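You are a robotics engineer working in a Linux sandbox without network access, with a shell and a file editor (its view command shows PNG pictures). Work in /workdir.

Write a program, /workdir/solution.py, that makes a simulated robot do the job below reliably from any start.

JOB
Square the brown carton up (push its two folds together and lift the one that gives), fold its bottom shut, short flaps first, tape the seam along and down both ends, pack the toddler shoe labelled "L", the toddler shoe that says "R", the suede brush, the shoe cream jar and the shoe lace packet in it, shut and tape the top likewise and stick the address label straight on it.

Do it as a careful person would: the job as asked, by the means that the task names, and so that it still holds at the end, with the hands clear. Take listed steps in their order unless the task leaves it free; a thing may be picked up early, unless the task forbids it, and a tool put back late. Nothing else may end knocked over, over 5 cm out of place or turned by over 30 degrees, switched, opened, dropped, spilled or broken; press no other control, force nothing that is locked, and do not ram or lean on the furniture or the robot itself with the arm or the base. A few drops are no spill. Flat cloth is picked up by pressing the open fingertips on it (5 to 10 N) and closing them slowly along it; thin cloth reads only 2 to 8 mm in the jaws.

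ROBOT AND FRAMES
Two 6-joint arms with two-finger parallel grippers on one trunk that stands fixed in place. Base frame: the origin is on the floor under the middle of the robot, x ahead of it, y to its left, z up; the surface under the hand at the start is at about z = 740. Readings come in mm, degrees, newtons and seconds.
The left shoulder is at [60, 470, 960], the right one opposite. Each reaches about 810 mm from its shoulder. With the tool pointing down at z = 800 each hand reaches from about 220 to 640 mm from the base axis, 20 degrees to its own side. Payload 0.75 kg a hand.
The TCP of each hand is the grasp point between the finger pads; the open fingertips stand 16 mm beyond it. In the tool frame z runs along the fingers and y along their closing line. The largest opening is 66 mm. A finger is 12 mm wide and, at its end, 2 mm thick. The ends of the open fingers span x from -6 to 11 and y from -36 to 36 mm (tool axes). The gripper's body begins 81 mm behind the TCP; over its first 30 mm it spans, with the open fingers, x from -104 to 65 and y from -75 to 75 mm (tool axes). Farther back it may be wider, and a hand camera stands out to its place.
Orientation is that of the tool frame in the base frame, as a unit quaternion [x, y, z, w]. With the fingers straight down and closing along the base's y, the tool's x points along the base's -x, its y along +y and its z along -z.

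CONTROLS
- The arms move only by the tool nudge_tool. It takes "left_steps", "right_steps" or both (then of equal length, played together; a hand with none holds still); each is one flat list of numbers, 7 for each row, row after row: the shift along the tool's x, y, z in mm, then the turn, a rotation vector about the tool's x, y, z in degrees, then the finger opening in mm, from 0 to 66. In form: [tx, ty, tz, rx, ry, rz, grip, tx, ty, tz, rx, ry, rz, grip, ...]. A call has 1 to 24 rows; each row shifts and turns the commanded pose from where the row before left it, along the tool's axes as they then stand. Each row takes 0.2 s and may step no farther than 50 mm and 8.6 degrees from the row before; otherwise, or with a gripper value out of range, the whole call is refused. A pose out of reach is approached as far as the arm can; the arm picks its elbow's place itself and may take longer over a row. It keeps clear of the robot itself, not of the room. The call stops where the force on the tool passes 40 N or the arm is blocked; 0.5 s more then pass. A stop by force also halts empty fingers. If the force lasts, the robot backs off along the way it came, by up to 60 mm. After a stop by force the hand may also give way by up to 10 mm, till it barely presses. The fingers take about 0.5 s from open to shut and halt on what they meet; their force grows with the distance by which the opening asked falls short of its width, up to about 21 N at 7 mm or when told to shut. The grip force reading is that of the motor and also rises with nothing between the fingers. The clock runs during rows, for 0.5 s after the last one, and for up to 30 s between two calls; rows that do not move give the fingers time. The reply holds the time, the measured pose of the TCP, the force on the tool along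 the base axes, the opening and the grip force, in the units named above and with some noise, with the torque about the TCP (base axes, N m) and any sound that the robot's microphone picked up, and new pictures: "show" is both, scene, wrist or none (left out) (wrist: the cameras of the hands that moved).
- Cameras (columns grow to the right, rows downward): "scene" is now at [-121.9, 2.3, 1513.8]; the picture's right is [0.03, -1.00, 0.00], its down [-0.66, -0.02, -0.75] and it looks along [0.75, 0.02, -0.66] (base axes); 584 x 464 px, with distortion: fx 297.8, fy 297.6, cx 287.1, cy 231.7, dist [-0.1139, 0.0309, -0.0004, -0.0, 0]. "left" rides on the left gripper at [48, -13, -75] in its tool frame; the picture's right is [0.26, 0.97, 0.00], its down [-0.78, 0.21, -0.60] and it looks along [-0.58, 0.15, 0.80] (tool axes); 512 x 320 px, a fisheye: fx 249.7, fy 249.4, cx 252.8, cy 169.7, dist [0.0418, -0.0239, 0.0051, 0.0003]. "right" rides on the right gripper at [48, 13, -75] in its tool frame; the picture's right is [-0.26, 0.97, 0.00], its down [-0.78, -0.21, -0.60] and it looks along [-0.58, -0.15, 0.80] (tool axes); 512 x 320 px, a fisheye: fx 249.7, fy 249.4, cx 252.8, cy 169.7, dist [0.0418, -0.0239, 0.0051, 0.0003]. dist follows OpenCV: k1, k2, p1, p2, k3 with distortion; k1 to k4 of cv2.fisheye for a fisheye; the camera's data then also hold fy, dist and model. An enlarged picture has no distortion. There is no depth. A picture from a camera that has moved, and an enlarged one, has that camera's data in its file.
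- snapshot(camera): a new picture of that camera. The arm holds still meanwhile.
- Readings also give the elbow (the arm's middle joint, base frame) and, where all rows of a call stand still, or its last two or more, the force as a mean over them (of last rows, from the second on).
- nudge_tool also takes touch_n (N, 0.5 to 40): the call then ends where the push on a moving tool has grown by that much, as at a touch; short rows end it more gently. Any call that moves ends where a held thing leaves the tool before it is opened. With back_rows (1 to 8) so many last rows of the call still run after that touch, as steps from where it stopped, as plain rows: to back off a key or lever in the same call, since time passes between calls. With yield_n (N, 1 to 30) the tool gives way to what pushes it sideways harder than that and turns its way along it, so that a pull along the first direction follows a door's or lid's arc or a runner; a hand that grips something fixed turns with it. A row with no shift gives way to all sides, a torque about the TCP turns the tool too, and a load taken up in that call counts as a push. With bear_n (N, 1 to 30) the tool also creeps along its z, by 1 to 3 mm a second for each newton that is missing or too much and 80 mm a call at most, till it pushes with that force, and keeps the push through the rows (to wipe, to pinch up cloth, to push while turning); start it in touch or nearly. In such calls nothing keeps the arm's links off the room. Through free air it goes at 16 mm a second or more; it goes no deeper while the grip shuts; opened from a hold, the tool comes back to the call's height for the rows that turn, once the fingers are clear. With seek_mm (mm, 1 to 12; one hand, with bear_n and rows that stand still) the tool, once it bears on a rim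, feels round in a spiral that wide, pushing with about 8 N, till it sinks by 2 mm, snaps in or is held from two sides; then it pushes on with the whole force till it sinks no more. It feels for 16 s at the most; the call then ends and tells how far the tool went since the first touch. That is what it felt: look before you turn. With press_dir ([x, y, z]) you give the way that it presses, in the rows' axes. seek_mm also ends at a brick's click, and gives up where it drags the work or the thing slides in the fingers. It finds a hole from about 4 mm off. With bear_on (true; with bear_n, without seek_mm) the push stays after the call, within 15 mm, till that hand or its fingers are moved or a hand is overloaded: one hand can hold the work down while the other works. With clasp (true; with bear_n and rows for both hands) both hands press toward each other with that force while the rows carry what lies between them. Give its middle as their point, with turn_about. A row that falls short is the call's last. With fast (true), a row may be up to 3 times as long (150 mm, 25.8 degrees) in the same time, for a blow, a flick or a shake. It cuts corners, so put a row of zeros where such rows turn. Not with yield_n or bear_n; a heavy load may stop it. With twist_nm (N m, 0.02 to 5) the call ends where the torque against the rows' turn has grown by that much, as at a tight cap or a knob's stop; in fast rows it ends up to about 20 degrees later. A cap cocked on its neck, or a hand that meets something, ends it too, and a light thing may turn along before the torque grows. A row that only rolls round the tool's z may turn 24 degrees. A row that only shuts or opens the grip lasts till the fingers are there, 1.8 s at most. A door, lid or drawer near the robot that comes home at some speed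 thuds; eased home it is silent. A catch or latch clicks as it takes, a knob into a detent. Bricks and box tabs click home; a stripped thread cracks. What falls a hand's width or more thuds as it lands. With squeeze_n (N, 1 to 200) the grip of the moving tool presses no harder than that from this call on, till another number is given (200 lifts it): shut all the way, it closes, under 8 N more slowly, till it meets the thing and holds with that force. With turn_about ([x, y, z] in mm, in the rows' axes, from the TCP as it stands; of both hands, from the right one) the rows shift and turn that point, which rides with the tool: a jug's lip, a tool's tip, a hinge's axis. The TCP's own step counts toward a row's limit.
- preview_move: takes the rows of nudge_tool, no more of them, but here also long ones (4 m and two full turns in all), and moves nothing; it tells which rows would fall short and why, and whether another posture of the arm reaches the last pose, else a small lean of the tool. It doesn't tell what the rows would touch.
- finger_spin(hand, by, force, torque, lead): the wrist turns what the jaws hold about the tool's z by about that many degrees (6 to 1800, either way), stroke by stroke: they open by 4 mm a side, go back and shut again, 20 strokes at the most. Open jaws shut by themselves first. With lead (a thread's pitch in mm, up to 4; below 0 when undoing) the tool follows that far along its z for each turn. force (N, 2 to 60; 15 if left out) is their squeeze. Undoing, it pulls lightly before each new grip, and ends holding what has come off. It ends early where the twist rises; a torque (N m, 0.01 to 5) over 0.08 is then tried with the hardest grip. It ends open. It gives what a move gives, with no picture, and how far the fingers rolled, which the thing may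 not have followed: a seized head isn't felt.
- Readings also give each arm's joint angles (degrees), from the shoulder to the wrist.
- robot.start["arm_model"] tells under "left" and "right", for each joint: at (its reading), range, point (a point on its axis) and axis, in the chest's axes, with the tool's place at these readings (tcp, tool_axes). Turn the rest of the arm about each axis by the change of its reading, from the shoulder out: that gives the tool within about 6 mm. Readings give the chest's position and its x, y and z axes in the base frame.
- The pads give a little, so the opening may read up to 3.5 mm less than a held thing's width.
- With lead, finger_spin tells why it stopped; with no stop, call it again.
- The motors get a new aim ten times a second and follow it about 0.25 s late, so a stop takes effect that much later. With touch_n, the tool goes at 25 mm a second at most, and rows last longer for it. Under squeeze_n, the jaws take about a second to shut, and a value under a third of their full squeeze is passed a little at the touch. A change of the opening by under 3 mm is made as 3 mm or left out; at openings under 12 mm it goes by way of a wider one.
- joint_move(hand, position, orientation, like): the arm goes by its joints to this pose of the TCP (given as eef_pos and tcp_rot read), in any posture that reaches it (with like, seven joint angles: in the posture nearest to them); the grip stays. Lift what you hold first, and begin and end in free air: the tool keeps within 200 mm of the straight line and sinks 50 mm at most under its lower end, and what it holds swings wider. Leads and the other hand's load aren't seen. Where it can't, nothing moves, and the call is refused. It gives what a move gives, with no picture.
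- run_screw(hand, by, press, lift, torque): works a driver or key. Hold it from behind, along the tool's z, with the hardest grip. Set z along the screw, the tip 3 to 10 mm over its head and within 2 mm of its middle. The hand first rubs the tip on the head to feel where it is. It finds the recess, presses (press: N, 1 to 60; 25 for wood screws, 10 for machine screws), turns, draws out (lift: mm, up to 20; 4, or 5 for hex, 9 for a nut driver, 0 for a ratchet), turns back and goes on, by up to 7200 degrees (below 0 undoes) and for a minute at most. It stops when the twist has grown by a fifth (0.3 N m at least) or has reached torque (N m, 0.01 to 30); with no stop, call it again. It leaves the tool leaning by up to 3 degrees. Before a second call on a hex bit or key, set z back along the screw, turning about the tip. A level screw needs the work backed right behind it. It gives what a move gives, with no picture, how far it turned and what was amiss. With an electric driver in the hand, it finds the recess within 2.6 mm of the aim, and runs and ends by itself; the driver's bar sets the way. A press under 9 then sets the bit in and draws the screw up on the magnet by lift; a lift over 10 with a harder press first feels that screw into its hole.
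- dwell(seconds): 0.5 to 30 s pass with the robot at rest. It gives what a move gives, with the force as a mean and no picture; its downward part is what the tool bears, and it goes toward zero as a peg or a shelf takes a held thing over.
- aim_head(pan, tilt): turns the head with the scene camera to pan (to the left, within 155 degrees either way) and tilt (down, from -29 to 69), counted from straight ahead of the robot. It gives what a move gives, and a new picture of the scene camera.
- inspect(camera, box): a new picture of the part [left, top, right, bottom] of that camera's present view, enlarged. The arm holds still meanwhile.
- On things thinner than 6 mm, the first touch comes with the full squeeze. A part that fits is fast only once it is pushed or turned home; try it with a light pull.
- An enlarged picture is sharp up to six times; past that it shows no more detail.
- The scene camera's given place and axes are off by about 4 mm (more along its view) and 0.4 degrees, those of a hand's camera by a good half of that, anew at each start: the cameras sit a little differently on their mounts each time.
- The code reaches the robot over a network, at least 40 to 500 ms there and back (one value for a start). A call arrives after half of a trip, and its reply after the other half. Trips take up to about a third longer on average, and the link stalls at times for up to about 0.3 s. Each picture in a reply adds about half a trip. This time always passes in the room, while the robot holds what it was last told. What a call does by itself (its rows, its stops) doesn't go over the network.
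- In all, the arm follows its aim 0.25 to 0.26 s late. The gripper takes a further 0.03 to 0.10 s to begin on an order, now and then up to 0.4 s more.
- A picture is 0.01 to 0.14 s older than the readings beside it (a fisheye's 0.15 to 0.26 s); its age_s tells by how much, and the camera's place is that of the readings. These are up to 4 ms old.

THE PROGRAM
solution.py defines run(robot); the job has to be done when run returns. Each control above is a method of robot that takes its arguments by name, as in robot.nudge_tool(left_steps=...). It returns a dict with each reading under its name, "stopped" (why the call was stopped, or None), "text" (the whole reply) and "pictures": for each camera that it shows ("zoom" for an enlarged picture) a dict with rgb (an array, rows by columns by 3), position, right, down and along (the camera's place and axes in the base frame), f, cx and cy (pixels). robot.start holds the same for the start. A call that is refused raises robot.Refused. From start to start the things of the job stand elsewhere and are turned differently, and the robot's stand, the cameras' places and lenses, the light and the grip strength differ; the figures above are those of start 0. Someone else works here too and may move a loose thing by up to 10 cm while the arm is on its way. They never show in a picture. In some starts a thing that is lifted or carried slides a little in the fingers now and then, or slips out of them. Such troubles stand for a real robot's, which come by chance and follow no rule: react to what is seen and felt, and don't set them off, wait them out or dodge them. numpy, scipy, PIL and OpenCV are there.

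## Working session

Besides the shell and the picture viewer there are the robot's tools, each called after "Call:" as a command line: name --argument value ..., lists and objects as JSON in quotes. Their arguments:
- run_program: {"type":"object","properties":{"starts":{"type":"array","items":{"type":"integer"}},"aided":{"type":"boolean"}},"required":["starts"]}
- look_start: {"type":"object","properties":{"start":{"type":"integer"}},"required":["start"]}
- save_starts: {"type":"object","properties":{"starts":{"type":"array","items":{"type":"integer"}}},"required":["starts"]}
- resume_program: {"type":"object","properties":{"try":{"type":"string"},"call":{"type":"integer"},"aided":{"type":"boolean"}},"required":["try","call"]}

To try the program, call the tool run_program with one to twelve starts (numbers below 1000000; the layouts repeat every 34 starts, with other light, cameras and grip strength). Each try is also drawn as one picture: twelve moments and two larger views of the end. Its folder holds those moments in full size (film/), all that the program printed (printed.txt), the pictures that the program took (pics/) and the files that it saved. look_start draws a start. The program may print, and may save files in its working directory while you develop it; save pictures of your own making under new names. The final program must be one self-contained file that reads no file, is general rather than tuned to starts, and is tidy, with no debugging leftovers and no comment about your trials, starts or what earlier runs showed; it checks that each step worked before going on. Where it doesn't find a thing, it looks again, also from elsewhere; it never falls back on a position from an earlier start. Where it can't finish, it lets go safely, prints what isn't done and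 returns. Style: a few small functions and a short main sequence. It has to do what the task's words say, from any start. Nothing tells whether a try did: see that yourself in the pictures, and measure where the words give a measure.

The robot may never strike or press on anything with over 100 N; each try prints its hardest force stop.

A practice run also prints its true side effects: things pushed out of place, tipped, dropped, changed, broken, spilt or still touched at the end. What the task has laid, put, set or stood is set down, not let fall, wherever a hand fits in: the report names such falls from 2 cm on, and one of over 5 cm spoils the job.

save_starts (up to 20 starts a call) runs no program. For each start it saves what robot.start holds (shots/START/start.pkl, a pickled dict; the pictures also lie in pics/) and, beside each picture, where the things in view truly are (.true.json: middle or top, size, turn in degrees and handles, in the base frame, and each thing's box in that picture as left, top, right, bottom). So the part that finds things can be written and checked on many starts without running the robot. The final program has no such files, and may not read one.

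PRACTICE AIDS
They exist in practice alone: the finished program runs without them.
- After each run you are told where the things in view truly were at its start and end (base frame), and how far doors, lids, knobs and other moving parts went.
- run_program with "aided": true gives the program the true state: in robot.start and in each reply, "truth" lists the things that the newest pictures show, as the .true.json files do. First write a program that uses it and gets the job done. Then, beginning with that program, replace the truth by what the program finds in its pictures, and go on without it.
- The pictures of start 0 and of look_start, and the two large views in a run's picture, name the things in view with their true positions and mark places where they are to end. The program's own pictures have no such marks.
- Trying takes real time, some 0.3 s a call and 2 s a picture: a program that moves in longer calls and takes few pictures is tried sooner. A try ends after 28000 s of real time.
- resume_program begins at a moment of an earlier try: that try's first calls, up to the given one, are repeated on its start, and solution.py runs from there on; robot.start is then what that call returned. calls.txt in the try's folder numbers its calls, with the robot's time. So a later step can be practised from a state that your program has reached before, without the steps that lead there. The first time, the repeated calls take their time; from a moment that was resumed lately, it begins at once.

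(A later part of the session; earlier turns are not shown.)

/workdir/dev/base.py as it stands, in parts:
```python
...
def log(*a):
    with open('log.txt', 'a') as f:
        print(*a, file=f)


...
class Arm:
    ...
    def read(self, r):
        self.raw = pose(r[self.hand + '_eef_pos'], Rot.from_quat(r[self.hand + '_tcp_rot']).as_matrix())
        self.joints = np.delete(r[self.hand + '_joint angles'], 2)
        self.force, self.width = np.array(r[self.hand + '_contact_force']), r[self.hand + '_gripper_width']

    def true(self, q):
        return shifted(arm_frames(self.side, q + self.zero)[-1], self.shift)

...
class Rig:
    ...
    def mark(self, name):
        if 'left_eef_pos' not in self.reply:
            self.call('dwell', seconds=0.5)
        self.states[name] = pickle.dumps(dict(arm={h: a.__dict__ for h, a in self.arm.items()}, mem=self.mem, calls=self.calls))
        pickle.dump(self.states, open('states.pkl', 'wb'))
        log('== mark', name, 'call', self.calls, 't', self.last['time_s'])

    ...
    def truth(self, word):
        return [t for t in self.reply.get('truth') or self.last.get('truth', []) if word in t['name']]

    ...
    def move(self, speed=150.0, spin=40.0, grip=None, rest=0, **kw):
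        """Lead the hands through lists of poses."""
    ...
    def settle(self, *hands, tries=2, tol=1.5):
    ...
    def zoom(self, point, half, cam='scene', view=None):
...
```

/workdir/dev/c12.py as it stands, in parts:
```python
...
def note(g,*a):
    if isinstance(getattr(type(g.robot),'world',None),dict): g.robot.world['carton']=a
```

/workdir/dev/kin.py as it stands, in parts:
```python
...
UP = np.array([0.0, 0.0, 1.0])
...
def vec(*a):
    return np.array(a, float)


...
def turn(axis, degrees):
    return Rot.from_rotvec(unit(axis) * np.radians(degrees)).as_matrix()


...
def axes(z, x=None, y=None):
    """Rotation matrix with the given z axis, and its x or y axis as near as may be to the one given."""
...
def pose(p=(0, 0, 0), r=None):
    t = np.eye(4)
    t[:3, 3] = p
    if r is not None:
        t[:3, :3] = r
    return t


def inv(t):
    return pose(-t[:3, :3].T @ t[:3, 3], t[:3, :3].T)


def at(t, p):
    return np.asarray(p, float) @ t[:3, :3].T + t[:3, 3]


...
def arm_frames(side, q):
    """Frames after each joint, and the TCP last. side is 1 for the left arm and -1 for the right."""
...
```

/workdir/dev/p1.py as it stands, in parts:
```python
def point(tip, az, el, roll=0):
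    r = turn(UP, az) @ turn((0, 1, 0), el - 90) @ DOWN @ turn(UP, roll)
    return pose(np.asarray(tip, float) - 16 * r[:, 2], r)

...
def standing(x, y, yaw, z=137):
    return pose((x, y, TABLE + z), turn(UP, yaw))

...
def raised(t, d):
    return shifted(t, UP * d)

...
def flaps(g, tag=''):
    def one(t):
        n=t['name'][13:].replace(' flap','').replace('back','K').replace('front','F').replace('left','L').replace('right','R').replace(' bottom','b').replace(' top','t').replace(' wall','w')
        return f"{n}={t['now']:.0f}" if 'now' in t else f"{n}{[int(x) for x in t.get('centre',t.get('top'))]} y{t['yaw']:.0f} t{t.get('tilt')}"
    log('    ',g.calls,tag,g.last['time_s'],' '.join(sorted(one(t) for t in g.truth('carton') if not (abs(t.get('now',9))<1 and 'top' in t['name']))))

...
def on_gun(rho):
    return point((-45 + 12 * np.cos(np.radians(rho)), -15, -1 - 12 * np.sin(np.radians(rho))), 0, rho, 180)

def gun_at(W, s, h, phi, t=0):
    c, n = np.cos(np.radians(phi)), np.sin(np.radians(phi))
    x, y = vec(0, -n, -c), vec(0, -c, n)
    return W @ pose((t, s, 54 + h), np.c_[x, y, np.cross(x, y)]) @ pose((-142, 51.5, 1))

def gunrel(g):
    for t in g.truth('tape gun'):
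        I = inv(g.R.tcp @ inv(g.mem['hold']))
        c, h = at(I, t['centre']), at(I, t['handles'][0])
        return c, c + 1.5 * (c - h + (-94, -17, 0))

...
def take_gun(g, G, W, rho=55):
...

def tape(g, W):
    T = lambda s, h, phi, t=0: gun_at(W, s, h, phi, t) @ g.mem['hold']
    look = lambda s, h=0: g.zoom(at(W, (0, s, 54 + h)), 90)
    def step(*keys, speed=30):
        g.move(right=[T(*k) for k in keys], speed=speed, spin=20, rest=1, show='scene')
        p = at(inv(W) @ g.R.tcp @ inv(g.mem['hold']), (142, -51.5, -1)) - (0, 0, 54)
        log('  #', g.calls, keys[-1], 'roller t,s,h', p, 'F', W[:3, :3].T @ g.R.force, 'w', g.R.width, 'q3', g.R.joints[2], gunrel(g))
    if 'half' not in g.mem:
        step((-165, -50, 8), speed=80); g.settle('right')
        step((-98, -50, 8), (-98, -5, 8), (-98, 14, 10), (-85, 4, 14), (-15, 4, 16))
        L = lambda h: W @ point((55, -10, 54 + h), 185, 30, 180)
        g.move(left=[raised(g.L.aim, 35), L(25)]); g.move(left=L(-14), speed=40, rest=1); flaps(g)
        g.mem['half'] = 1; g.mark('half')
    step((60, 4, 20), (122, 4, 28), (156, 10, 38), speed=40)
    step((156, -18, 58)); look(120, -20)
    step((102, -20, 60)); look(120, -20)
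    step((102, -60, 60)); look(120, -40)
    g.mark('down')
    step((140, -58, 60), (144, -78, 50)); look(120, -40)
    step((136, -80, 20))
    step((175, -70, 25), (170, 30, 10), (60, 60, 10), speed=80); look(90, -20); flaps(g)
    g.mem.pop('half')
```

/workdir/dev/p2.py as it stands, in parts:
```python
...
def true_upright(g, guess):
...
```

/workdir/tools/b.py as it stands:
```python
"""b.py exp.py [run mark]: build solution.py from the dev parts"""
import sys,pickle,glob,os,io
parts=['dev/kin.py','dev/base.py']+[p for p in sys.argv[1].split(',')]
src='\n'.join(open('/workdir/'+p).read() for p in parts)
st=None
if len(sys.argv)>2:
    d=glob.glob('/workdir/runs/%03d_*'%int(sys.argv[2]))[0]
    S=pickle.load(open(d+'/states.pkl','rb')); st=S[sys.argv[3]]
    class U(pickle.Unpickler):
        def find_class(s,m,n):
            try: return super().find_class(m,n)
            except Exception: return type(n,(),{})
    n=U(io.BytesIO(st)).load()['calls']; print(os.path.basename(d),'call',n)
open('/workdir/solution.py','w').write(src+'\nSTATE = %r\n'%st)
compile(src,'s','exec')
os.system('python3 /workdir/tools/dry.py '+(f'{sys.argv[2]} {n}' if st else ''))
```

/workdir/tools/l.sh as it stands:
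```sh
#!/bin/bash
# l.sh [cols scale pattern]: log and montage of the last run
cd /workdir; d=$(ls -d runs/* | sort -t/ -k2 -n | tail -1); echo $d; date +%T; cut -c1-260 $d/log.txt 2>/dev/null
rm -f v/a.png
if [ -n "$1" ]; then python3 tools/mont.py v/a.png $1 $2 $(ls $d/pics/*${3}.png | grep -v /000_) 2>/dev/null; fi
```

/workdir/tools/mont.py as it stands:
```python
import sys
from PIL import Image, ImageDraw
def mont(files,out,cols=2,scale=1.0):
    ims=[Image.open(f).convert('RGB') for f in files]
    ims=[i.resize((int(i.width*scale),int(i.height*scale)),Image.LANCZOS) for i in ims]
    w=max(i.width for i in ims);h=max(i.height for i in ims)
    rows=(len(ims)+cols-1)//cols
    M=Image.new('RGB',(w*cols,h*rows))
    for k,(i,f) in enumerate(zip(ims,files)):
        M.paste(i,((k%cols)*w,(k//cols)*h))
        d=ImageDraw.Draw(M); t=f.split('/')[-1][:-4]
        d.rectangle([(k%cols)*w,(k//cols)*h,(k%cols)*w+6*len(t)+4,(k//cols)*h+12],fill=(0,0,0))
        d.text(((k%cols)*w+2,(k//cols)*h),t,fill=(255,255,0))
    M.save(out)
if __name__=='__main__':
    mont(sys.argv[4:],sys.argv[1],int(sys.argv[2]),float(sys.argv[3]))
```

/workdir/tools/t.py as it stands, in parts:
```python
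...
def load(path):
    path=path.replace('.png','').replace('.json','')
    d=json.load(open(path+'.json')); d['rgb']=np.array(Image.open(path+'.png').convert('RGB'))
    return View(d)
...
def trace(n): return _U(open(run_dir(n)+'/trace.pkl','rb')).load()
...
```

```bash
cd /workdir; for r in 043 044 047; do echo $r; grep "roller" runs/$r*/log.txt | cut -c1-170; done; grep -n "tape\|Tape" start0/pics/000_scene.true.json | head; python3 -c "
import json
for t in json.load(open('shots/12/pics/000_scene.true.json')) if 1 else []:
    if isinstance(t,dict) and ('label' in t['name'] or 'gun' in t['name']): print(t)
"
```

```text
043
  # 157 (8, -98) roller t,s,h [  -4.4 -118.   -57.9] F [ 9.7 -9.2 -3.5] w 22.9
  # 158  roller t,s,h [  -5.6 -115.7  -37.3] F [-0.3 -5.  -9.6] w 22.9
  # 163 (-12, -118) roller t,s,h [  -4.4 -130.2  -63.7] F [ 11.4 -12.1  -1.6] w 22.1
  # 164  roller t,s,h [  -5.2 -129.7  -40.4] F [-1.  -2.7 -8.7] w 22.1
  # 169 (-30, -118) roller t,s,h [  -7.  -132.3  -66.7] F [ 11.2 -14.6  -2.5] w 22.1
  # 170  roller t,s,h [  -3.1 -130.4  -37.4] F [-3.8 -0.6 -9.6] w 22.1
044
  # 149 (-165, -50, 8) roller t,s,h [   0.7 -165.8  -62.6] F [12.5 -5.8 -0.8] w 21.8
  # 152 (-98, -50, 8) roller t,s,h [  -1.7 -118.4  -55.3] F [11.5 -9.7 -1.4] w 22.9
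  # 153 (-98, -5, 8) roller t,s,h [   0.3 -116.3   -7.8] F [-2.1 -4.2 -9.7] w 22.9
  # 154 (-85, 4, 14) roller t,s,h [  6.  -90.7  12.9] F [ 8.7 -1.7  5.2] w 21.8
  # 156 (-15, 4, 16) roller t,s,h [  2.2 -17.8  12.8] F [-6.9 -1.  -4.7] w 21.8
  # 160 (115, -2, 52) roller t,s,h [  3.9 107.9   5.7] F [-1.3 -1.1  1.3] w 21.8
  # 162 (100, -30, 60) roller t,s,h [  3.7  91.8 -10. ] F [10.3 10.8  4.4] w 23.4
  # 164 (100, -60, 60) roller t,s,h [  4.3  89.2 -37.8] F [2.6 2.5 6.5] w 27.8
  # 168 (140, -82, 20) roller t,s,h [ 13.3 126.9 -51.7] F [ 8.5  6.1 13. ] w 39.3
  # 170 (60, 60, 10) roller t,s,h [ 6.6 68.5 58.6] F [8.9 1.5 2.6] w 25.7
047
  # 119 (-165, -50, 8) roller t,s,h [  -2.3 -164.9  -52.9] F [-1.3 -0.8 -0.2] w 21.8 q3 81.4 (array([ 1.3,  2.2, -0.7]), array([ 0.5,  3.5, -0.6]))
  # 123 (-15, 4, 16) roller t,s,h [  3.1 -18.7  12.4] F [10.5 -2.5  0.7] w 21.8 q3 89.6 (array([ 3.8,  1.7, -0.1]), array([2.4, 3. , 2.1]))
  # 127 (156, 10, 38) roller t,s,h [  0.3 157.    9.3] F [-8.9 -6.7 -7.7] w 21.8 q3 76.1 (array([5. , 1.5, 0.1]), array([3.3, 1.4, 3.1]))
  # 128 (156, -18, 58) roller t,s,h [  0.2 155.4 -18.9] F [-8.5 -8.8 -4.9] w 21.8 q3 73.5 (array([ 5. ,  1.4, -1.1]), array([3.9, 2.2, 0.6]))
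  # 130 (102, -20, 60) roller t,s,h [ -2.  113.1 -23.9] F [ 8.6 11.8 -5.3] w 25.0 q3 84.9 (array([ 9.3, -8.6,  4.3]), array([ 11.4, -36. ,  16.2]))
  # 132 (102, -60, 60) roller t,s,h [ -0.4 112.7 -64.2] F [0.5 5.9 0. ] w 25.0 q3 87.7 (array([ 9.4, -7.5,  4.2]), array([ 10.6, -34.7,  16.6]))
  # 135 (144, -78, 50) roller t,s,h [  0.8 141.6 -75.9] F [ 9.7  8.1 -6.7] w 25.2 q3 85.0 (array([ 9.7, -8.8,  5. ]), array([ 10.9, -38. ,  19.4]))
  # 137 (136, -80, 20) roller t,s,h [  2.  153.8 -69.1] F [ 7.7 10.3  1.1] w 25.0 q3 97.8 (array([ 9.6, -8. ,  5.7]), array([ 11.7, -35.4,  21.1]))
  # 138 (60, 60, 10) roller t,s,h [ 2.5 58.  63.5] F [-0.1  1.3 -8.9] w 22.9 q3 78.3 (array([ 9. , -3.2,  0.6]), array([ 10.7, -15.2,   2.7]))grep: start0/pics/000_scene.true.json: No such file or directory
```

```bash
cd /workdir
python3 - <<'EOF'
p='/workdir/dev/p1.py'
s=open(p).read()
s=s[:s.index('def tape(g, W)')]+'''def tape(g, W):
    T = lambda s, h, phi, t=0: gun_at(W, s, h, phi, t) @ g.mem['hold']
    look = lambda s, h=0: g.zoom(at(W, (0, s, 54 + h)), 90)
    def step(*keys, speed=30, rest=1):
        g.move(right=[T(*k) for k in keys], speed=speed, spin=20, rest=rest, show='scene')
        p = at(inv(W) @ g.R.tcp @ inv(g.mem['hold']), (142, -51.5, -1)) - (0, 0, 54)
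        log('  #', g.calls, keys[-1], 'roller t,s,h', p, 'F', W[:3, :3].T @ g.R.force, 'w', g.R.width, 'q3', g.R.joints[2], gunrel(g)[1], [x['top'] for x in g.truth('inside')], [x['centre'] for x in g.truth('wall')][:1])
    if 'half' not in g.mem:
        step((-165, -50, 8), speed=80); g.settle('right')
        g.mark('wall')
        step((-112, -50, 8), rest=4)
        step((-112, -5, 8))
        step((-112, 14, 10), (-85, 3, 14), (-15, 3, 16)); look(-70)
        L = lambda h: W @ point((55, -10, 54 + h), 185, 30, 180)
        g.move(left=[raised(g.L.aim, 35), L(25)]); g.move(left=L(-14), speed=40, rest=1); flaps(g)
        g.mem['half'] = 1; g.mark('half')
    step((60, 3, 20), (122, 3, 35), (152, 8, 50), speed=40)
    step((152, -12, 66), (124, -16, 66))
    step((124, -50, 66)); look(120, -20)
    step((130, -62, 55), (132, -64, 40), (134, -66, 28)); look(120, -20)
    step((185, -66, 30), (180, 30, 10), (60, 70, 10), speed=80); look(120, -20); flaps(g)
    g.mem.pop('half')
'''
open(p,'w').write(s)
EOF
cat > dev/m.py <<'EOF'
def main(g):
    W = true_upright(g, standing(380, 10, 63, 54))
    note(g, W, {k: 90 for k in ('+x', '-x', '+y', '-y')}, {k: 90 for k in ('+x', '-x', '+y', '-y')})
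    G = pose((459, -297, 769), turn(UP, 4))
    take_gun(g, G, W)
    g.mark('gun')
    tape(g, W)
EOF
python3 tools/b.py $(cat P),dev/m.py 56 end | cut -c1-700
```

```text
JUMP right [ 32.4   6.3 139.6 -78.9  17.2 -75.3] [ 32.4  11.4 140.2 -98.2  17.3 -55.2]
JUMP right [  30.3   22.5  135.6 -121.1   19.3  -33.5] [  31.9   19.4  132.3 -100.    17.3  -51.5]
JUMP right [  31.9   19.4  132.3 -100.    17.3  -51.5] [ 33.1  18.7 129.1 -78.6  18.4 -69.9]
dry ok
room right [9, -47] from [  35.   17.  103. -122.  -41.   91.] to [ 34.   1. 139. -63.  19. -92.] end [ 34.  20.  81.  34.  29. -56.]
056_start12 call 334
```

Call:
resume_program --try "056_start12" --call 334 --aided true

```text
start 12: the program ran to its end; ended at 716 s after 22 calls; force stops 0; side effects: pc carton front top is still touched; pc gun is still touched; pc carton back top is still touched; picture: runs/057_start12/film.png
truly, at the start (base frame, mm): brown carton middle [441.0, 100.0, 742.0], turned -90.0 degrees; toddler shoe middle [371.0, 385.0, 762.0], turned 0.0 degrees; brown carton inside top [396.0, 100.0, 828.0], turned -90.0 degrees; toddler shoe middle [669.0, 396.0, 762.0], turned -71.0 degrees; suede brush middle [504.0, 267.0, 754.0], turned -34.0 degrees; shoe cream jar middle [558.0, 453.0, 759.0], turned -73.0 degrees; shoe lace packet middle [606.0, 263.0, 751.0], turned -88.0 degrees; address label middle [511.0, -450.0, 815.0], turned -90.0 degrees; brown carton back bottom flap middle [347.0, -70.0, 752.0], turned to 0.0 degrees (shut 90.0, open 0.0); brown carton back wall middle [441.0, -70.0, 752.0], turned to 178.0 degrees (shut 90.0, open 0.0); brown carton front bottom flap middle [347.0, 100.0, 742.0], turned to 0.0 degrees (shut 90.0, open 0.0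); brown carton back top flap middle [535.0, -70.0, 752.0], turned to 0.0 degrees (shut 90.0, open 0.0); brown carton left bottom flap middle [351.0, 135.0, 749.0], turned to 0.0 degrees (shut 90.0, open 0.0); brown carton left wall middle [441.0, 135.0, 749.0], turned to 2.0 degrees (shut 90.0, open 0.0); red tape gun middle [455.0, -298.0, 769.0], turned 5.0 degrees; brown carton front top flap middle [535.0, 100.0, 742.0], turned to 0.0 degrees (shut 90.0, open 0.0)
truly, at the end (base frame, mm): brown carton middle [334.0, -67.0, 792.0], turned 151.0 degrees; address label middle [511.0, -450.0, 815.0], turned -90.0 degrees; brown carton right top flap middle [305.0, 49.0, 839.0], turned to 90.0 degrees (shut 90.0, open 0.0); brown carton front top flap middle [355.0, -29.0, 843.0], turned to 90.3 degrees (shut 90.0, open 0.0); brown carton back top flap middle [391.0, 50.0, 843.0], turned to 90.0 degrees (shut 90.0, open 0.0); red tape gun middle [344.0, 23.0, 1060.0], turned -72.0 degrees; brown carton right wall middle [266.0, 69.0, 792.0], turned to 87.7 degrees (shut 90.0, open 0.0); brown carton left top flap middle [441.0, -28.0, 839.0], turned to 90.0 degrees (shut 90.0, open 0.0); brown carton right bottom flap middle [305.0, 49.0, 745.0], turned to 89.7 degrees (shut 90.0, open 0.0); brown carton back wall middle [412.0, 88.0, 792.0], turned to 92.3 degrees (shut 90.0, open 0.0); brown carton left wall middle [480.0, -48.0, 792.0], turned to 87.7 degrees (shut 90.0, open 0.0); carton leaflet middle [785.0, 0.0, 873.0], turned -90.0 degrees
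truly, parts that move: brown carton back bottom flap turns from 90 (shut) to 0 (open) degrees: 0 at the start, 0 to 89.7 on the way, 89.7 at the end; brown carton back wall turns from 90 (shut) to 0 (open) degrees: 178 at the start, 92.3 to 178 on the way, 92.3 at the end; brown carton front bottom flap turns from 90 (shut) to 0 (open) degrees: 0 at the start, 0 to 90 on the way, 90 at the end; brown carton back top flap turns from 90 (shut) to 0 (open) degrees: 0 at the start, -1.4 to 90.1 on the way, 90 at the end; brown carton left bottom flap turns from 90 (shut) to 0 (open) degrees: 0 at the start, 0 to 89.7 on the way, 89.7 at the end; brown carton left wall turns from 90 (shut) to 0 (open) degrees: 2 at the start, 2 to 87.7 on the way, 87.7 at the end; brown carton front top flap turns from 90 (shut) to 0 (open) degrees: 0 at the start, 0 to 90.3 on the way, 90.3 at the end; brown carton left top flap turns from 90 (shut) to 0 (open) degrees: 1.2 at the start, 1.2 to 117.1 on the way, 90 at the end
```

```bash
cd /workdir; tools/l.sh 4 0.6 _zoom | cut -c1-220 | grep -v "room\|yaw"
```

```text
runs/057_start12
00:43:07
     335  658.2 Fb=90 Ft=90 Kt=90 Kw=92 Lt=90 Lw=88 Rt=90 Rw=88 [334, -67, 792] y151 t90 t[785, 0, 873] y-90 t0
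   gun 21.8 (array([-1. ,  2.2, -0.2]), array([-2.2,  1.3,  0.5]))
   gun 21.8 (array([-0.6,  2.7, -0.2]), array([-0.7,  4.3, -0. ]))
== mark gun call 345 t 681.1
  # 348 (152, 8, 50) roller t,s,h [  0.9 152.8   7.4] F [-9.  -7.5 -4.3] w 21.8 q3 69.7 [ 3.2  3.5 40.2] [] [[266.0, 69.0, 792.0]]
  # 349 (124, -16, 66) roller t,s,h [ -2.1 129.8 -15.4] F [ 9.8 12.8 -7.3] w 23.4 q3 69.2 [  3.4 -20.3  55.9] [] [[266.0, 69.0, 792.0]]
  # 350 (124, -50, 66) roller t,s,h [ -2.  126.2 -50.3] F [-10.1  -5.6   1.6] w 23.7 q3 70.0 [  2.2 -24.1  61.8] [] [[266.0, 69.0, 792.0]]
  # 352 (134, -66, 28) roller t,s,h [  4.6 149.1 -56.2] F [ 9.5 10.2 -3. ] w 23.7 q3 90.9 [  3.3 -23.4  63.8] [] [[266.0, 69.0, 792.0]]
  # 354 (60, 70, 10) roller t,s,h [ 4.  61.9 73.4] F [ 2.4  1.5 -8.6] w 22.9 q3 84.8 [11.5 -8.8 20.1] [] [[266.0, 69.0, 792.0]]
     355  713.7 Fb=90 Ft=90 Kt=90 Kw=92 Lt=90 Lw=88 Rb=90 Rt=90 Rw=88 [334, -67, 792] y151 t90 t[785, 0, 873] y-90 t0
== mark end call 356 t 715.5
```

View /workdir/v/a.png

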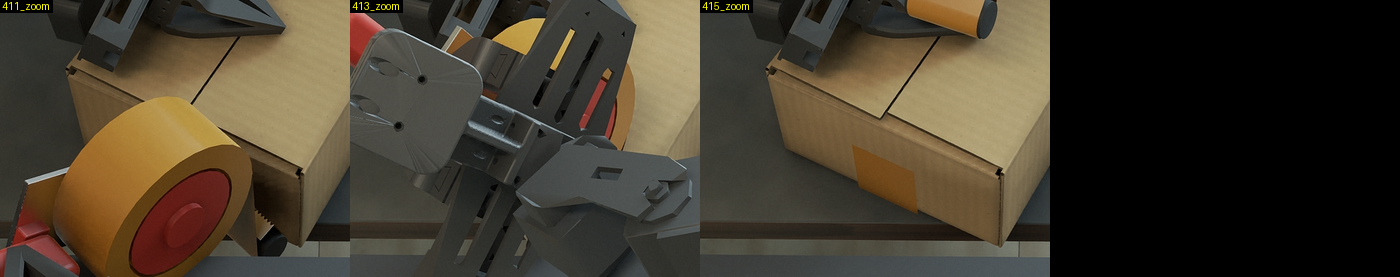

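```bash
cd /workdir; cat > dev/m.py <<'EOF'
def main(g):
    g.mem.pop('half', 0)
    W = standing(375, 10, 61.5, 54)
    tape(g, W)
EOF
python3 tools/b.py $(cat P),dev/m.py 57 gun | cut -c1-700
```

```text
dry ok

057_start12 call 345
```

Call:
resume_program --try "057_start12" --call 345 --aided true

```text
start 12: the program ran to its end; ended at 732 s after 20 calls; force stops 0; side effects: pc carton back top is still touched; pc gun is still touched; picture: runs/058_start12/film.png
truly, at the start (base frame, mm): brown carton middle [441.0, 100.0, 742.0], turned -90.0 degrees; toddler shoe middle [371.0, 385.0, 762.0], turned 0.0 degrees; brown carton inside top [396.0, 100.0, 828.0], turned -90.0 degrees; toddler shoe middle [669.0, 396.0, 762.0], turned -71.0 degrees; suede brush middle [504.0, 267.0, 754.0], turned -34.0 degrees; shoe cream jar middle [558.0, 453.0, 759.0], turned -73.0 degrees; shoe lace packet middle [606.0, 263.0, 751.0], turned -88.0 degrees; address label middle [511.0, -450.0, 815.0], turned -90.0 degrees; brown carton back bottom flap middle [347.0, -70.0, 752.0], turned to 0.0 degrees (shut 90.0, open 0.0); brown carton back wall middle [441.0, -70.0, 752.0], turned to 178.0 degrees (shut 90.0, open 0.0); brown carton front bottom flap middle [347.0, 100.0, 742.0], turned to 0.0 degrees (shut 90.0, open 0.0); brown carton back top flap middle [535.0, -70.0, 752.0], turned to 0.0 degrees (shut 90.0, open 0.0); brown carton left bottom flap middle [351.0, 135.0, 749.0], turned to 0.0 degrees (shut 90.0, open 0.0); brown carton left wall middle [441.0, 135.0, 749.0], turned to 2.0 degrees (shut 90.0, open 0.0); red tape gun middle [455.0, -298.0, 769.0], turned 5.0 degrees; brown carton front top flap middle [535.0,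 100.0, 742.0], turned to 0.0 degrees (shut 90.0, open 0.0)
truly, at the end (base frame, mm): brown carton middle [334.0, -67.0, 792.0], turned 151.0 degrees; address label middle [511.0, -450.0, 815.0], turned -90.0 degrees; brown carton back top flap middle [391.0, 50.0, 843.0], turned to 90.0 degrees (shut 90.0, open 0.0); brown carton back wall middle [412.0, 88.0, 792.0], turned to 92.3 degrees (shut 90.0, open 0.0); red tape gun middle [345.0, 26.0, 1063.0], turned -20.0 degrees; brown carton left top flap middle [441.0, -28.0, 839.0], turned to 89.8 degrees (shut 90.0, open 0.0); brown carton front top flap middle [355.0, -29.0, 844.0], turned to 89.3 degrees (shut 90.0, open 0.0); brown carton right top flap middle [305.0, 49.0, 839.0], turned to 89.8 degrees (shut 90.0, open 0.0); brown carton left wall middle [480.0, -48.0, 792.0], turned to 87.7 degrees (shut 90.0, open 0.0); brown carton right bottom flap middle [305.0, 49.0, 745.0], turned to 89.7 degrees (shut 90.0, open 0.0); brown carton right wall middle [266.0, 69.0, 792.0], turned to 87.7 degrees (shut 90.0, open 0.0); carton leaflet middle [785.0, 0.0, 873.0], turned -90.0 degrees
truly, parts that move: brown carton back bottom flap turns from 90 (shut) to 0 (open) degrees: 0 at the start, 0 to 0 on the way, 0 at the end; brown carton back wall turns from 90 (shut) to 0 (open) degrees: 178 at the start, 92.3 to 178 on the way, 92.3 at the end; brown carton front bottom flap turns from 90 (shut) to 0 (open) degrees: 0 at the start, 0 to 0 on the way, 0 at the end; brown carton back top flap turns from 90 (shut) to 0 (open) degrees: 0 at the start, 0 to 90.1 on the way, 90 at the end; brown carton left bottom flap turns from 90 (shut) to 0 (open) degrees: 0 at the start, 0 to 89.7 on the way, 89.7 at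 the end; brown carton left wall turns from 90 (shut) to 0 (open) degrees: 2 at the start, 2 to 87.7 on the way, 87.7 at the end; brown carton front top flap turns from 90 (shut) to 0 (open) degrees: 0 at the start, 0 to 90.3 on the way, 89.3 at the end; brown carton right top flap turns from 90 (shut) to 0 (open) degrees: 90 at the start, 89.7 to 90 on the way, 89.8 at the end
```

```bash
cd /workdir; tools/l.sh 4 0.6 _zoom | cut -c1-220 | grep -v "room\|yaw"
```

```text
runs/058_start12
00:45:51
  # 346 (-165, -50, 8) roller t,s,h [  -2.  -165.2  -54.6] F [-0.9  1.4 -1.6] w 21.8 q3 87.3 [-1.1  4.  -1.5] [] [[266.0, 69.0, 793.0]]
== mark wall call 348 t 685.4
  # 349 (-112, -50, 8) roller t,s,h [  -0.  -127.1  -43.7] F [10.  -8.5 -7.3] w 21.8 q3 92.6 [-3.4  4.9 -1.9] [] [[266.0, 69.0, 792.0]]
  # 350 (-112, -5, 8) roller t,s,h [   4.1 -119.6    2.5] F [ 0.9 -1.4 -9.8] w 21.8 q3 87.8 [-1.9  6.5 -2. ] [] [[266.0, 69.0, 792.0]]
  # 352 (-15, 3, 16) roller t,s,h [  1.1 -16.    7.7] F [ 9.4 -0.7 -3.2] w 21.8 q3 95.7 [-1.2  5.9 -2.9] [] [[266.0, 69.0, 792.0]]
     355  702.7 Ft=89 Kt=89 Kw=92 Lb=90 Lt=90 Lw=88 Rt=90 Rw=88 [334, -67, 792] y151 t90 t[785, 0, 873] y-90 t0
== mark half call 355 t 702.7
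  # 357 (152, 8, 50) roller t,s,h [ -0.9 151.5   7.7] F [-9.4 -8.3 -3.7] w 21.8 q3 71.0 [ 5.6 -0.8 -3.9] [] [[412.0, 88.0, 792.0]]
  # 358 (124, -16, 66) roller t,s,h [ -1.8 132.8 -18. ] F [ 9.8 13.3 -7.7] w 23.1 q3 70.4 [  9.1 -17.5  -3.9] [] [[412.0, 88.0, 792.0]]
  # 359 (124, -50, 66) roller t,s,h [ -2.1 130.4 -51.5] F [-4.2  2.5  1.6] w 23.7 q3 71.1 [ 10.5 -23.3  -1.5] [] [[412.0, 88.0, 792.0]]
  # 361 (134, -66, 28) roller t,s,h [  3.6 148.8 -56. ] F [ 8.6  9.2 -3.1] w 23.7 q3 91.6 [ 12.1 -22.8   3.7] [] [[412.0, 88.0, 792.0]]
  # 363 (60, 70, 10) roller t,s,h [ 2.8 59.9 73.9] F [ 1.   0.8 -8.2] w 22.9 q3 85.0 [  8.9 -11.7  -0.3] [] [[412.0, 88.0, 792.0]]
     364  729.7 Ft=89 Kt=90 Kw=92 Lt=90 Lw=88 Rb=90 Rt=90 Rw=88 [334, -67, 792] y151 t90 t[785, 0, 873] y-90 t0
== mark end call 365 t 731.5
```

View /workdir/v/a.png

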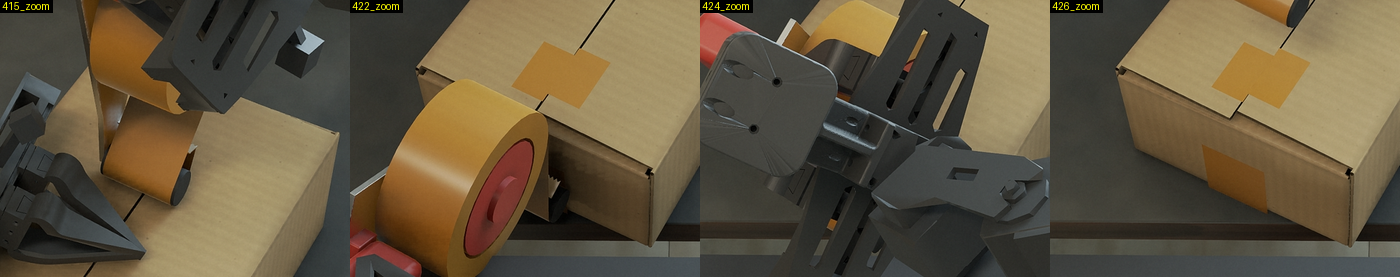

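```bash
cd /workdir; python3 tools/mont.py v/a.png 4 0.62 $(ls runs/048*/pics/*zoom.png) ; grep -i "sound\|heard\|click\|rip" runs/048*/log.txt runs/058*/log.txt | head; python3 - <<'EOF'
import pickle,glob,sys
sys.path.insert(0,'/workdir/tools')
from t import *
for n in (44,47,48,58):
    for t in trace(n):
        ex=[l for l in t['r'].get('text','').split('\n') if not l.startswith(('left', 'right', 'chest', 'head', 'time_s', 'stops so far'))]
        ks=[k for k in t['r'] if 'sound' in k or 'hear' in k]
        if ks or any('mic' in l or 'sound' in l or 'hear' in l for l in ex): print(n,t['n'],[t['r'][k] for k in ks],[l[:150] for l in ex])
EOF
```

```text
44 153 ['rip'] ['heard: rip']
44 154 ['rip'] ['heard: rip']
44 156 ['rip, rip'] ['heard: rip, rip']
44 159 ['rip, rip, rip, rip'] ['heard: rip, rip, rip, rip']
44 160 ['rip, rip'] ['heard: rip, rip']
44 162 ['rip, rip'] ['heard: rip, rip']
44 170 ['snap'] ['heard: snap']
47 122 ['rip'] ['heard: rip']
47 123 ['snap'] ['heard: snap']
47 124 ['rip'] ['heard: rip']
47 126 ['rip, rip, rip'] ['heard: rip, rip, rip']
47 135 ['snap'] ['heard: snap']
48 126 ['rip, rip, rip'] ['heard: rip, rip, rip']
48 131 ['rip'] ['heard: rip']
48 133 ['rip'] ['heard: rip']
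48 144 ['snap'] ['heard: snap']
58 354 ['rip'] ['heard: rip']
58 356 ['snap, rip'] ['heard: snap, rip']
58 359 ['snap, rip'] ['heard: snap, rip']
58 363 ['snap'] ['heard: snap']
```

View /workdir/v/a.png

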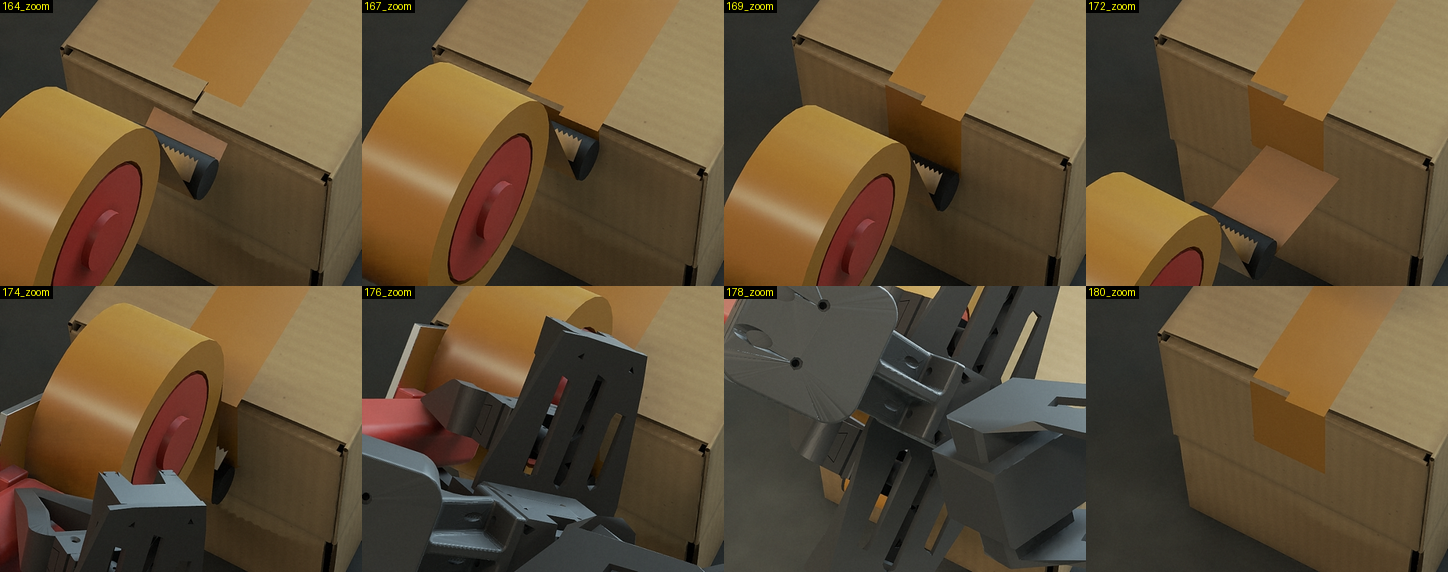

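```bash
cd /workdir; cat tools/stiff.py | head -30; cat > /tmp/a.py <<'EOF'
import sys; sys.path.insert(0,'/workdir/tools')
from t import *
DOWN=axes(-UP,x=(-1,0,0))
exec(open('/workdir/dev/p1.py').read())
def torques(side, f, point, force):
    hinges = [-side * f[0][:3, 2], f[1][:3, 1], f[2][:3, 1], -side * f[3][:3, 2], f[4][:3, 1], -side * f[5][:3, 2]]
    return np.array([a @ np.cross(point - x[:3, 3], force) for a, x in zip(hinges, f)]) / 1000
C=np.degrees(1/vec(43,265,227,10.4,37,10.4)); C[3]=1.2; C[4]=1.1
sig=vec(.2,1.0,.6,.15,.3,.2)
for n,rng,yaw in ((44,(149,170),56),(47,(119,138),60),(48,(126,144),62),(58,(346,363),61.5)):
    print(n)
    for t in trace(n):
        if t['name']!='nudge_tool' or not rng[0]<=t['n']<=rng[1]: continue
        a=t['arm']['right']; f=arm_frames(-1,a['joints']); p=at(f[6]@inv(on_gun(55)),(142,-51.5,-1))
        J=np.array([torques(-1,f,p,e) for e in np.eye(3)]).T*C[:,None]
        d=a['joints']-a['q']
        F=np.linalg.lstsq(J/sig[:,None],d/sig,rcond=None)[0]
        Wr=turn(UP,yaw)
        print('  ',t['n'],'dq',d,'F t,s,h',Wr.T@F,'res',np.abs((J@F-d)/sig).max().round(1),'Tq',np.array(t['r']['right_wrist_torque']).round(2).tolist(),t['r'].get('heard'))
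EOF
python3 /tmp/a.py
```

```text
import sys; sys.path.insert(0,'/workdir/tools')
from t import *
np.set_printoptions(precision=3,suppress=True,linewidth=200)
def jt(side,q,p,F,M=np.zeros(3)):
    f=arm_frames(side,q); ax=[-side*f[0][:3,2],f[1][:3,1],f[2][:3,1],-side*f[3][:3,2],f[4][:3,1],-side*f[5][:3,2]]
    return np.array([a@(np.cross(p-x[:3,3],F)/1000+M) for a,x in zip(ax,f)])
def grav(side,q):
    f=arm_frames(side,q); out=np.zeros((5,6))
    pts=[(f[2][:3,3],2),(f[4][:3,3],3),(f[6][:3,3],6),(at(f[6],(100,0,-200)),6),(at(f[2],(100,0,0)),3)]
    for i,(p,k) in enumerate(pts): out[i,:k]=jt(side,q,p,-UP)[:k]
    return out
if __name__=='__main__':
  D=[]
  for n in range(12,44):
    try: T=trace(n)
    except Exception as e: continue
    for t in T:
      if t['name']!='nudge_tool' or t['r']['stopped']: continue
      for h,side in (('left',1),('right',-1)):
        a=t['arm'][h]; q=np.array(a['joints'])
        qs=arm_postures(side,a['sent']); qm=arm_postures(side,a['raw'])
        if not qs or abs(q[4])<15: continue
        qc=min([q+(c-q+180)%360-180 for c in qs],key=lambda c:abs(c-q).sum())
        if np.abs(qc-q).max()>8: continue
        tau=jt(side,q,a['raw'][:3,3],np.array(t['r'][h+'_contact_force']),np.array(t['r'][h+'_wrist_torque']))
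        D.append((q-qc,tau,grav(side,q),q))
  dq=np.array([d[0] for d in D]); tau=np.array([d[1] for d in D]); G=np.array([d[2] for d in D]); print(len(D), q)
  for j in range(6):
    A=np.c_[tau[:,j],G[:,:,j],np.ones(len(D))]
    w=np.ones(len(D))
44
   149 dq [ 0.   1.4 -0.3 -0.3  0.1 -0. ] F t,s,h [ 0.1 -0.  -2.6] res 1.1 Tq [-0.16, 0.3, 0.11] None
   150 dq [ 0.  -0.2  0.5 -0.1 -0.4 -0.1] F t,s,h [ 1.2 -0.3 -1.3] res 0.8 Tq [-0.12, 0.36, 0.09] None
   151 dq [ 0.  -0.2  0.5 -0.2 -0.4  0.1] F t,s,h [ 0.7 -0.2 -0.8] res 1.2 Tq [0.15, 0.09, -0.02] None
   152 dq [-1.3  0.4  0.4 -0.7 -0.7 -1.8] F t,s,h [ 3.3 -2.5 -5.3] res 0.3 Tq [-0.56, -0.1, -0.14] None
   153 dq [-0.8  0.6 -0.3 -1.1 -0.2 -1.7] F t,s,h [ 3.4 -2.3 -9.4] res 2.2 Tq [-0.15, -0.61, -0.07] rip
   154 dq [-0.2 -0.2 -0.6 -0.1 -0.3 -0.9] F t,s,h [-2.2 -0.   7.1] res 1.6 Tq [-0.21, 0.09, 0.03] rip
   156 dq [ 0.1 -1.   0.3 -0.6 -0.4 -0.5] F t,s,h [-1.1  0.1  6.5] res 1.6 Tq [0.18, -0.06, 0.12] rip, rip
   157 dq [ 0.1 -0.9  0.2 -0.6 -0.3 -0.3] F t,s,h [-0.8  0.1  5.5] res 1.7 Tq [0.16, -0.08, 0.09] None
   158 dq [ 0.1 -0.9  0.2 -0.6 -0.3 -0.1] F t,s,h [-0.2  0.1  4.6] res 2.1 Tq [0.16, -0.1, 0.08] None
   159 dq [-13.1 -18.2  17.5  14.4 -16.4  -0.7] F t,s,h [  3.3 -18.  -57.4] res 69.1 Tq [-0.19, -0.36, 0.2] rip, rip, rip, rip
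   160 dq [-0.2  0.1 -0.4 -0.6 -0.  -2.2] F t,s,h [-0.9 -0.4  2.8] res 1.5 Tq [-0.21, -0.12, -0.07] rip, rip
   162 dq [ 0.2 -0.4  0.3 -1.9  0.1 -3.7] F t,s,h [0.4 0.4 5.7] res 1.0 Tq [-0.59, -0.86, -0.15] rip, rip
   164 dq [ 0.1 -0.3  0.1 -1.9  0.2 -5.1] F t,s,h [-0.9  0.   6.9] res 2.4 Tq [-0.86, -1.03, -0.08] None
   167 dq [ 4.5  2.7 -3.9 -9.5  5.6 -4.9] F t,s,h [ 3.   6.7 39. ] res 27.7 Tq [-1.45, -1.32, -0.03] None
   168 dq [ 0.5 -1.6 -0.7 -2.5 -0.4 -5.1] F t,s,h [-4.7 -0.3 20.5] res 2.6 Tq [-1.4, -1.17, -0.02] None
   170 dq [ 0.1  0.7 -0.7  0.9 -0.5  0.5] F t,s,h [ 2.6  0.7 -6.4] res 3.6 Tq [-0.01, 0.45, -0.07] snap
47
   119 dq [ 0.1 -0.1  0.6 -0.5 -0.5  0.3] F t,s,h [ 0.1  0.2 -2.3] res 2.6 Tq [-0.11, 0.27, 0.11] None
   120 dq [ 0.1  0.4  0.2 -0.4 -0.   0.2] F t,s,h [-0.2  0.3 -2.5] res 1.3 Tq [0.1, -0.08, -0.18] None
   121 dq [ 0.1  0.4 -0.1 -0.2  0.1  0.1] F t,s,h [-0.   0.2 -1.6] res 0.5 Tq [0.13, -0.11, -0.15] None
   122 dq [-16.5   5.3 -10.   28.7   7.1 -27.6] F t,s,h [-19.3 -14.9 159.8] res 168.6 Tq [0.27, 0.03, -0.12] rip
   123 dq [-0.3 -0.6  0.1  0.2 -0.8 -0.9] F t,s,h [ 1.  -0.6  2. ] res 2.7 Tq [-0.22, 0.3, -0.02] snap
   124 dq [-0.1 -0.8  0.1 -0.2 -0.5 -0.3] F t,s,h [-0.2 -0.1  3. ] res 0.7 Tq [0.22, -0.07, 0.05] rip
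   125 dq [-0.1 -0.9  0.1 -0.2 -0.4 -0.2] F t,s,h [-0.3 -0.1  2.6] res 0.7 Tq [0.28, -0.06, 0.06] None
   126 dq [-10.   -8.1   7.2   9.6 -11.3  -4.1] F t,s,h [  5.8 -13.2 -46.5] res 53.0 Tq [0.04, 0.0, 0.19] rip, rip, rip
   127 dq [-0.1  0.4 -0.5  0.3  0.2 -0.2] F t,s,h [-1.  -0.3 -0.3] res 1.1 Tq [0.25, 0.41, 0.19] None
   128 dq [-0.2  0.3 -0.7  0.4  0.2 -0.3] F t,s,h [-1.3 -0.5 -0.3] res 1.3 Tq [0.21, 0.51, 0.19] None
   130 dq [ 0.8 -0.3  0.2  0.6 -0.2  1.2] F t,s,h [-0.6  1.1 -1. ] res 0.4 Tq [0.32, 0.67, -0.16] None
   132 dq [ 0.8  0.1 -0.   0.4 -0.4  0.9] F t,s,h [-0.4  1.1 -0.5] res 0.3 Tq [0.4, 0.73, -0.24] None
   135 dq [-0.1  0.1 -0.1 -0.3  0.1 -0.6] F t,s,h [ 0.1 -0.2  0.8] res 0.2 Tq [0.09, 0.02, -0.2] snap
   137 dq [ 1.3 -1.2  0.3 -0.5 -0.9  1.2] F t,s,h [0.8 2.  6.1] res 1.8 Tq [0.1, 0.25, -0.12] None
   138 dq [-0.1 -0.3  0.3 -0.2 -1.  -0.2] F t,s,h [ 2.4 -0.4  0.4] res 1.0 Tq [0.24, -0.03, -0.01] None
48
   126 dq [-11.6 -12.3   9.1  12.  -14.3  -2. ] F t,s,h [  2.4 -16.1 -47.8] res 63.3 Tq [0.06, 0.01, 0.22] rip, rip, rip
   127 dq [-0.1  0.2 -0.3  0.3  0.1 -0.3] F t,s,h [-1.1 -0.3 -0.1] res 0.9 Tq [0.19, 0.49, 0.23] None
   128 dq [-0.   0.2 -0.6  0.4  0.2 -0.6] F t,s,h [-1.8 -0.3  0.3] res 1.4 Tq [0.13, 0.54, 0.16] None
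   131 dq [ 0.9 -0.2 -0.2  0.4 -0.1 -0.3] F t,s,h [-1.8  1.1  0.4] res 1.5 Tq [0.19, 0.48, -0.34] rip
   133 dq [ 0.8  0.3 -0.   0.1 -0.3 -0.1] F t,s,h [-0.6  1.   0.3] res 1.1 Tq [0.18, 0.73, 0.12] rip
   136 dq [-0.2  0.7 -0.8 -0.3  0.4 -0.4] F t,s,h [ 0.2 -0.2  0.5] res 1.4 Tq [0.22, 0.33, 0.31] None
   138 dq [ 0.1  0.   0.1 -0.2  0.2 -0.3] F t,s,h [0.  0.1 0.8] res 0.4 Tq [0.11, 0.06, -0.17] None
   140 dq [ 0.2  0.   0.4 -0.6  0.   0.2] F t,s,h [1.5 0.5 0.9] res 1.3 Tq [0.04, 0.09, -0.19] None
   142 dq [ 1.1 -0.5 -0.  -0.4 -0.3  0.6] F t,s,h [0.2 1.6 3.7] res 0.8 Tq [0.04, 0.33, -0.19] None
   144 dq [-0.  -0.1 -0.3 -0.2 -0.2  0.3] F t,s,h [0.1 0.  1.9] res 1.3 Tq [0.21, 0.0, -0.02] snap
58
   346 dq [ 0.2  0.3  0.3 -0.3 -0.7  0.1] F t,s,h [ 0.8 -0.1 -2. ] res 2.3 Tq [0.03, -0.02, -0.08] None
   347 dq [ 0.2  0.3  0.3 -0.6 -0.5  0.5] F t,s,h [-1.   0.6 -2.4] res 3.2 Tq [0.03, -0.04, -0.12] None
   348 dq [ 0.1  0.3  0.1  0.   0.1 -0.1] F t,s,h [ 0.2  0.  -0.9] res 0.3 Tq [0.12, 0.01, -0.16] None
   349 dq [-0.7 -0.2 -0.6 -0.7  0.1 -1.6] F t,s,h [ 1.8 -1.7 -7. ] res 1.8 Tq [-0.19, -0.13, 0.18] None
   350 dq [-0.2 -0.2 -0.6 -0.  -0.4 -0.8] F t,s,h [ 2.3 -1.  -1.5] res 0.9 Tq [0.07, -0.27, -0.14] None
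   351 dq [-0.2 -0.4  0.1  0.7 -0.4 -1.1] F t,s,h [-1.6 -0.2  3. ] res 5.9 Tq [0.29, 0.04, 0.09] None
   352 dq [-0.1 -0.4  0.1  0.6 -0.4 -1. ] F t,s,h [-1.9 -0.   3.8] res 5.1 Tq [0.29, 0.02, 0.07] None
   354 dq [-0.1 -0.6  0.2  0.5 -0.3 -1. ] F t,s,h [-2.4  0.1  4.4] res 4.5 Tq [0.23, 0.11, 0.06] rip
   355 dq [-0.1 -0.6  0.2  0.5 -0.3 -0.9] F t,s,h [-1.9  0.   3.5] res 4.4 Tq [0.23, 0.01, 0.13] None
   356 dq [-11.7 -14.5  14.6   7.1 -17.7   4.4] F t,s,h [ 21.2 -13.5 -51.3] res 53.7 Tq [0.07, 0.18, 0.21] snap, rip
   357 dq [-0.1  0.2 -0.5  0.5  0.2 -0.5] F t,s,h [-1.9 -0.4 -0.2] res 1.2 Tq [0.23, 0.45, 0.19] None
   358 dq [ 0.7 -0.2  0.   0.5 -0.2  0.5] F t,s,h [-1.   0.8 -0.4] res 0.5 Tq [0.27, 0.56, -0.23] None
   359 dq [ 0.6 -0.3  0.4  0.3 -0.2  0.2] F t,s,h [-0.9  0.7 -0. ] res 0.8 Tq [0.11, 0.71, -0.24] snap, rip
   361 dq [ 0.9 -0.8 -0.4  0.2 -0.3  0.2] F t,s,h [-1.4  1.   1.6] res 0.8 Tq [0.2, 0.27, -0.14] None
   363 dq [-0.  -0.1 -0.3 -0.3 -0.3  0.2] F t,s,h [ 0.3 -0.1  2.2] res 1.4 Tq [0.07, 0.05, 0.05] snap
```

```bash
cd /workdir
python3 - <<'EOF'
p='/workdir/dev/p1.py'
s=open(p).read()
s=s[:s.index('def tape(g, W)')]+'''def taper(g, W):
    T = lambda s, h, phi, t=0, skew=0: W @ pose((t, s, 54 + h), turn((0, 1, 0), skew)) @ gun_at(pose(), 0, -54, phi) @ g.mem['hold']
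    def step(*keys, speed=30, rest=1):
        n = len(g.trace)
        g.move(right=[T(*k) for k in keys], speed=speed, spin=20, rest=rest, show='scene' if g.mem.get('show') else 'none')
        p = at(inv(W) @ g.R.tcp @ inv(g.mem['hold']), (142, -51.5, -1)) - (0, 0, 54)
        log('  #', g.calls, keys[-1], 'roller', p, 'dq', g.R.joints - g.R.q, 'w', g.R.width, 'q3', g.R.joints[2], gunrel(g)[1] if g.mem.get('show') else '', [t['r'].get('heard') for t in g.trace[n:]])
    return step

def tape(g, W):
    step = taper(g, W)
    look = lambda s, h=0: g.zoom(at(W, (0, s, 54 + h)), 90)
    step((-165, -50, 8), speed=80); g.settle('right')
    step((-98, -50, 8), rest=2)
    step((-98, -25, 8))
    step((-98, -2, 8))
    step((-98, 8, 10), (-85, -2, 14))
    step((-50, -2, 15))
    step((-15, -2, 16)); look(-70)
    L = lambda h: W @ point((55, -10, 54 + h), 185, 30, 180)
    g.move(left=[raised(g.L.aim, 35), L(25)]); g.move(left=L(-14), speed=40, rest=1)
    step((30, -2, 18))
    step((75, -2, 20))
    step((110, -2, 20))
    step((128, 0, 30))
    step((148, 6, 45)); look(100)
    g.mark('corner')
    step((148, -10, 76))
    step((118, -14, 76))
    step((116, -28, 73))
    step((114, -42, 70)); look(120, -20)
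    step((114, -50, 68)); look(120, -20)
    step((160, -50, 60))
    step((200, -45, 45))
    step((180, 30, 10), (60, 70, 10), speed=80); look(120, -20); flaps(g)
'''
open(p,'w').write(s)
EOF
cat > dev/m.py <<'EOF'
def main(g):
    g.mem['show'] = 0
    W = standing(375, 10, 61.5, 52)
    tape(g, W)
EOF
python3 tools/b.py $(cat P),dev/m.py 57 gun | cut -c1-700
```

```text
dry ok

057_start12 call 345
```

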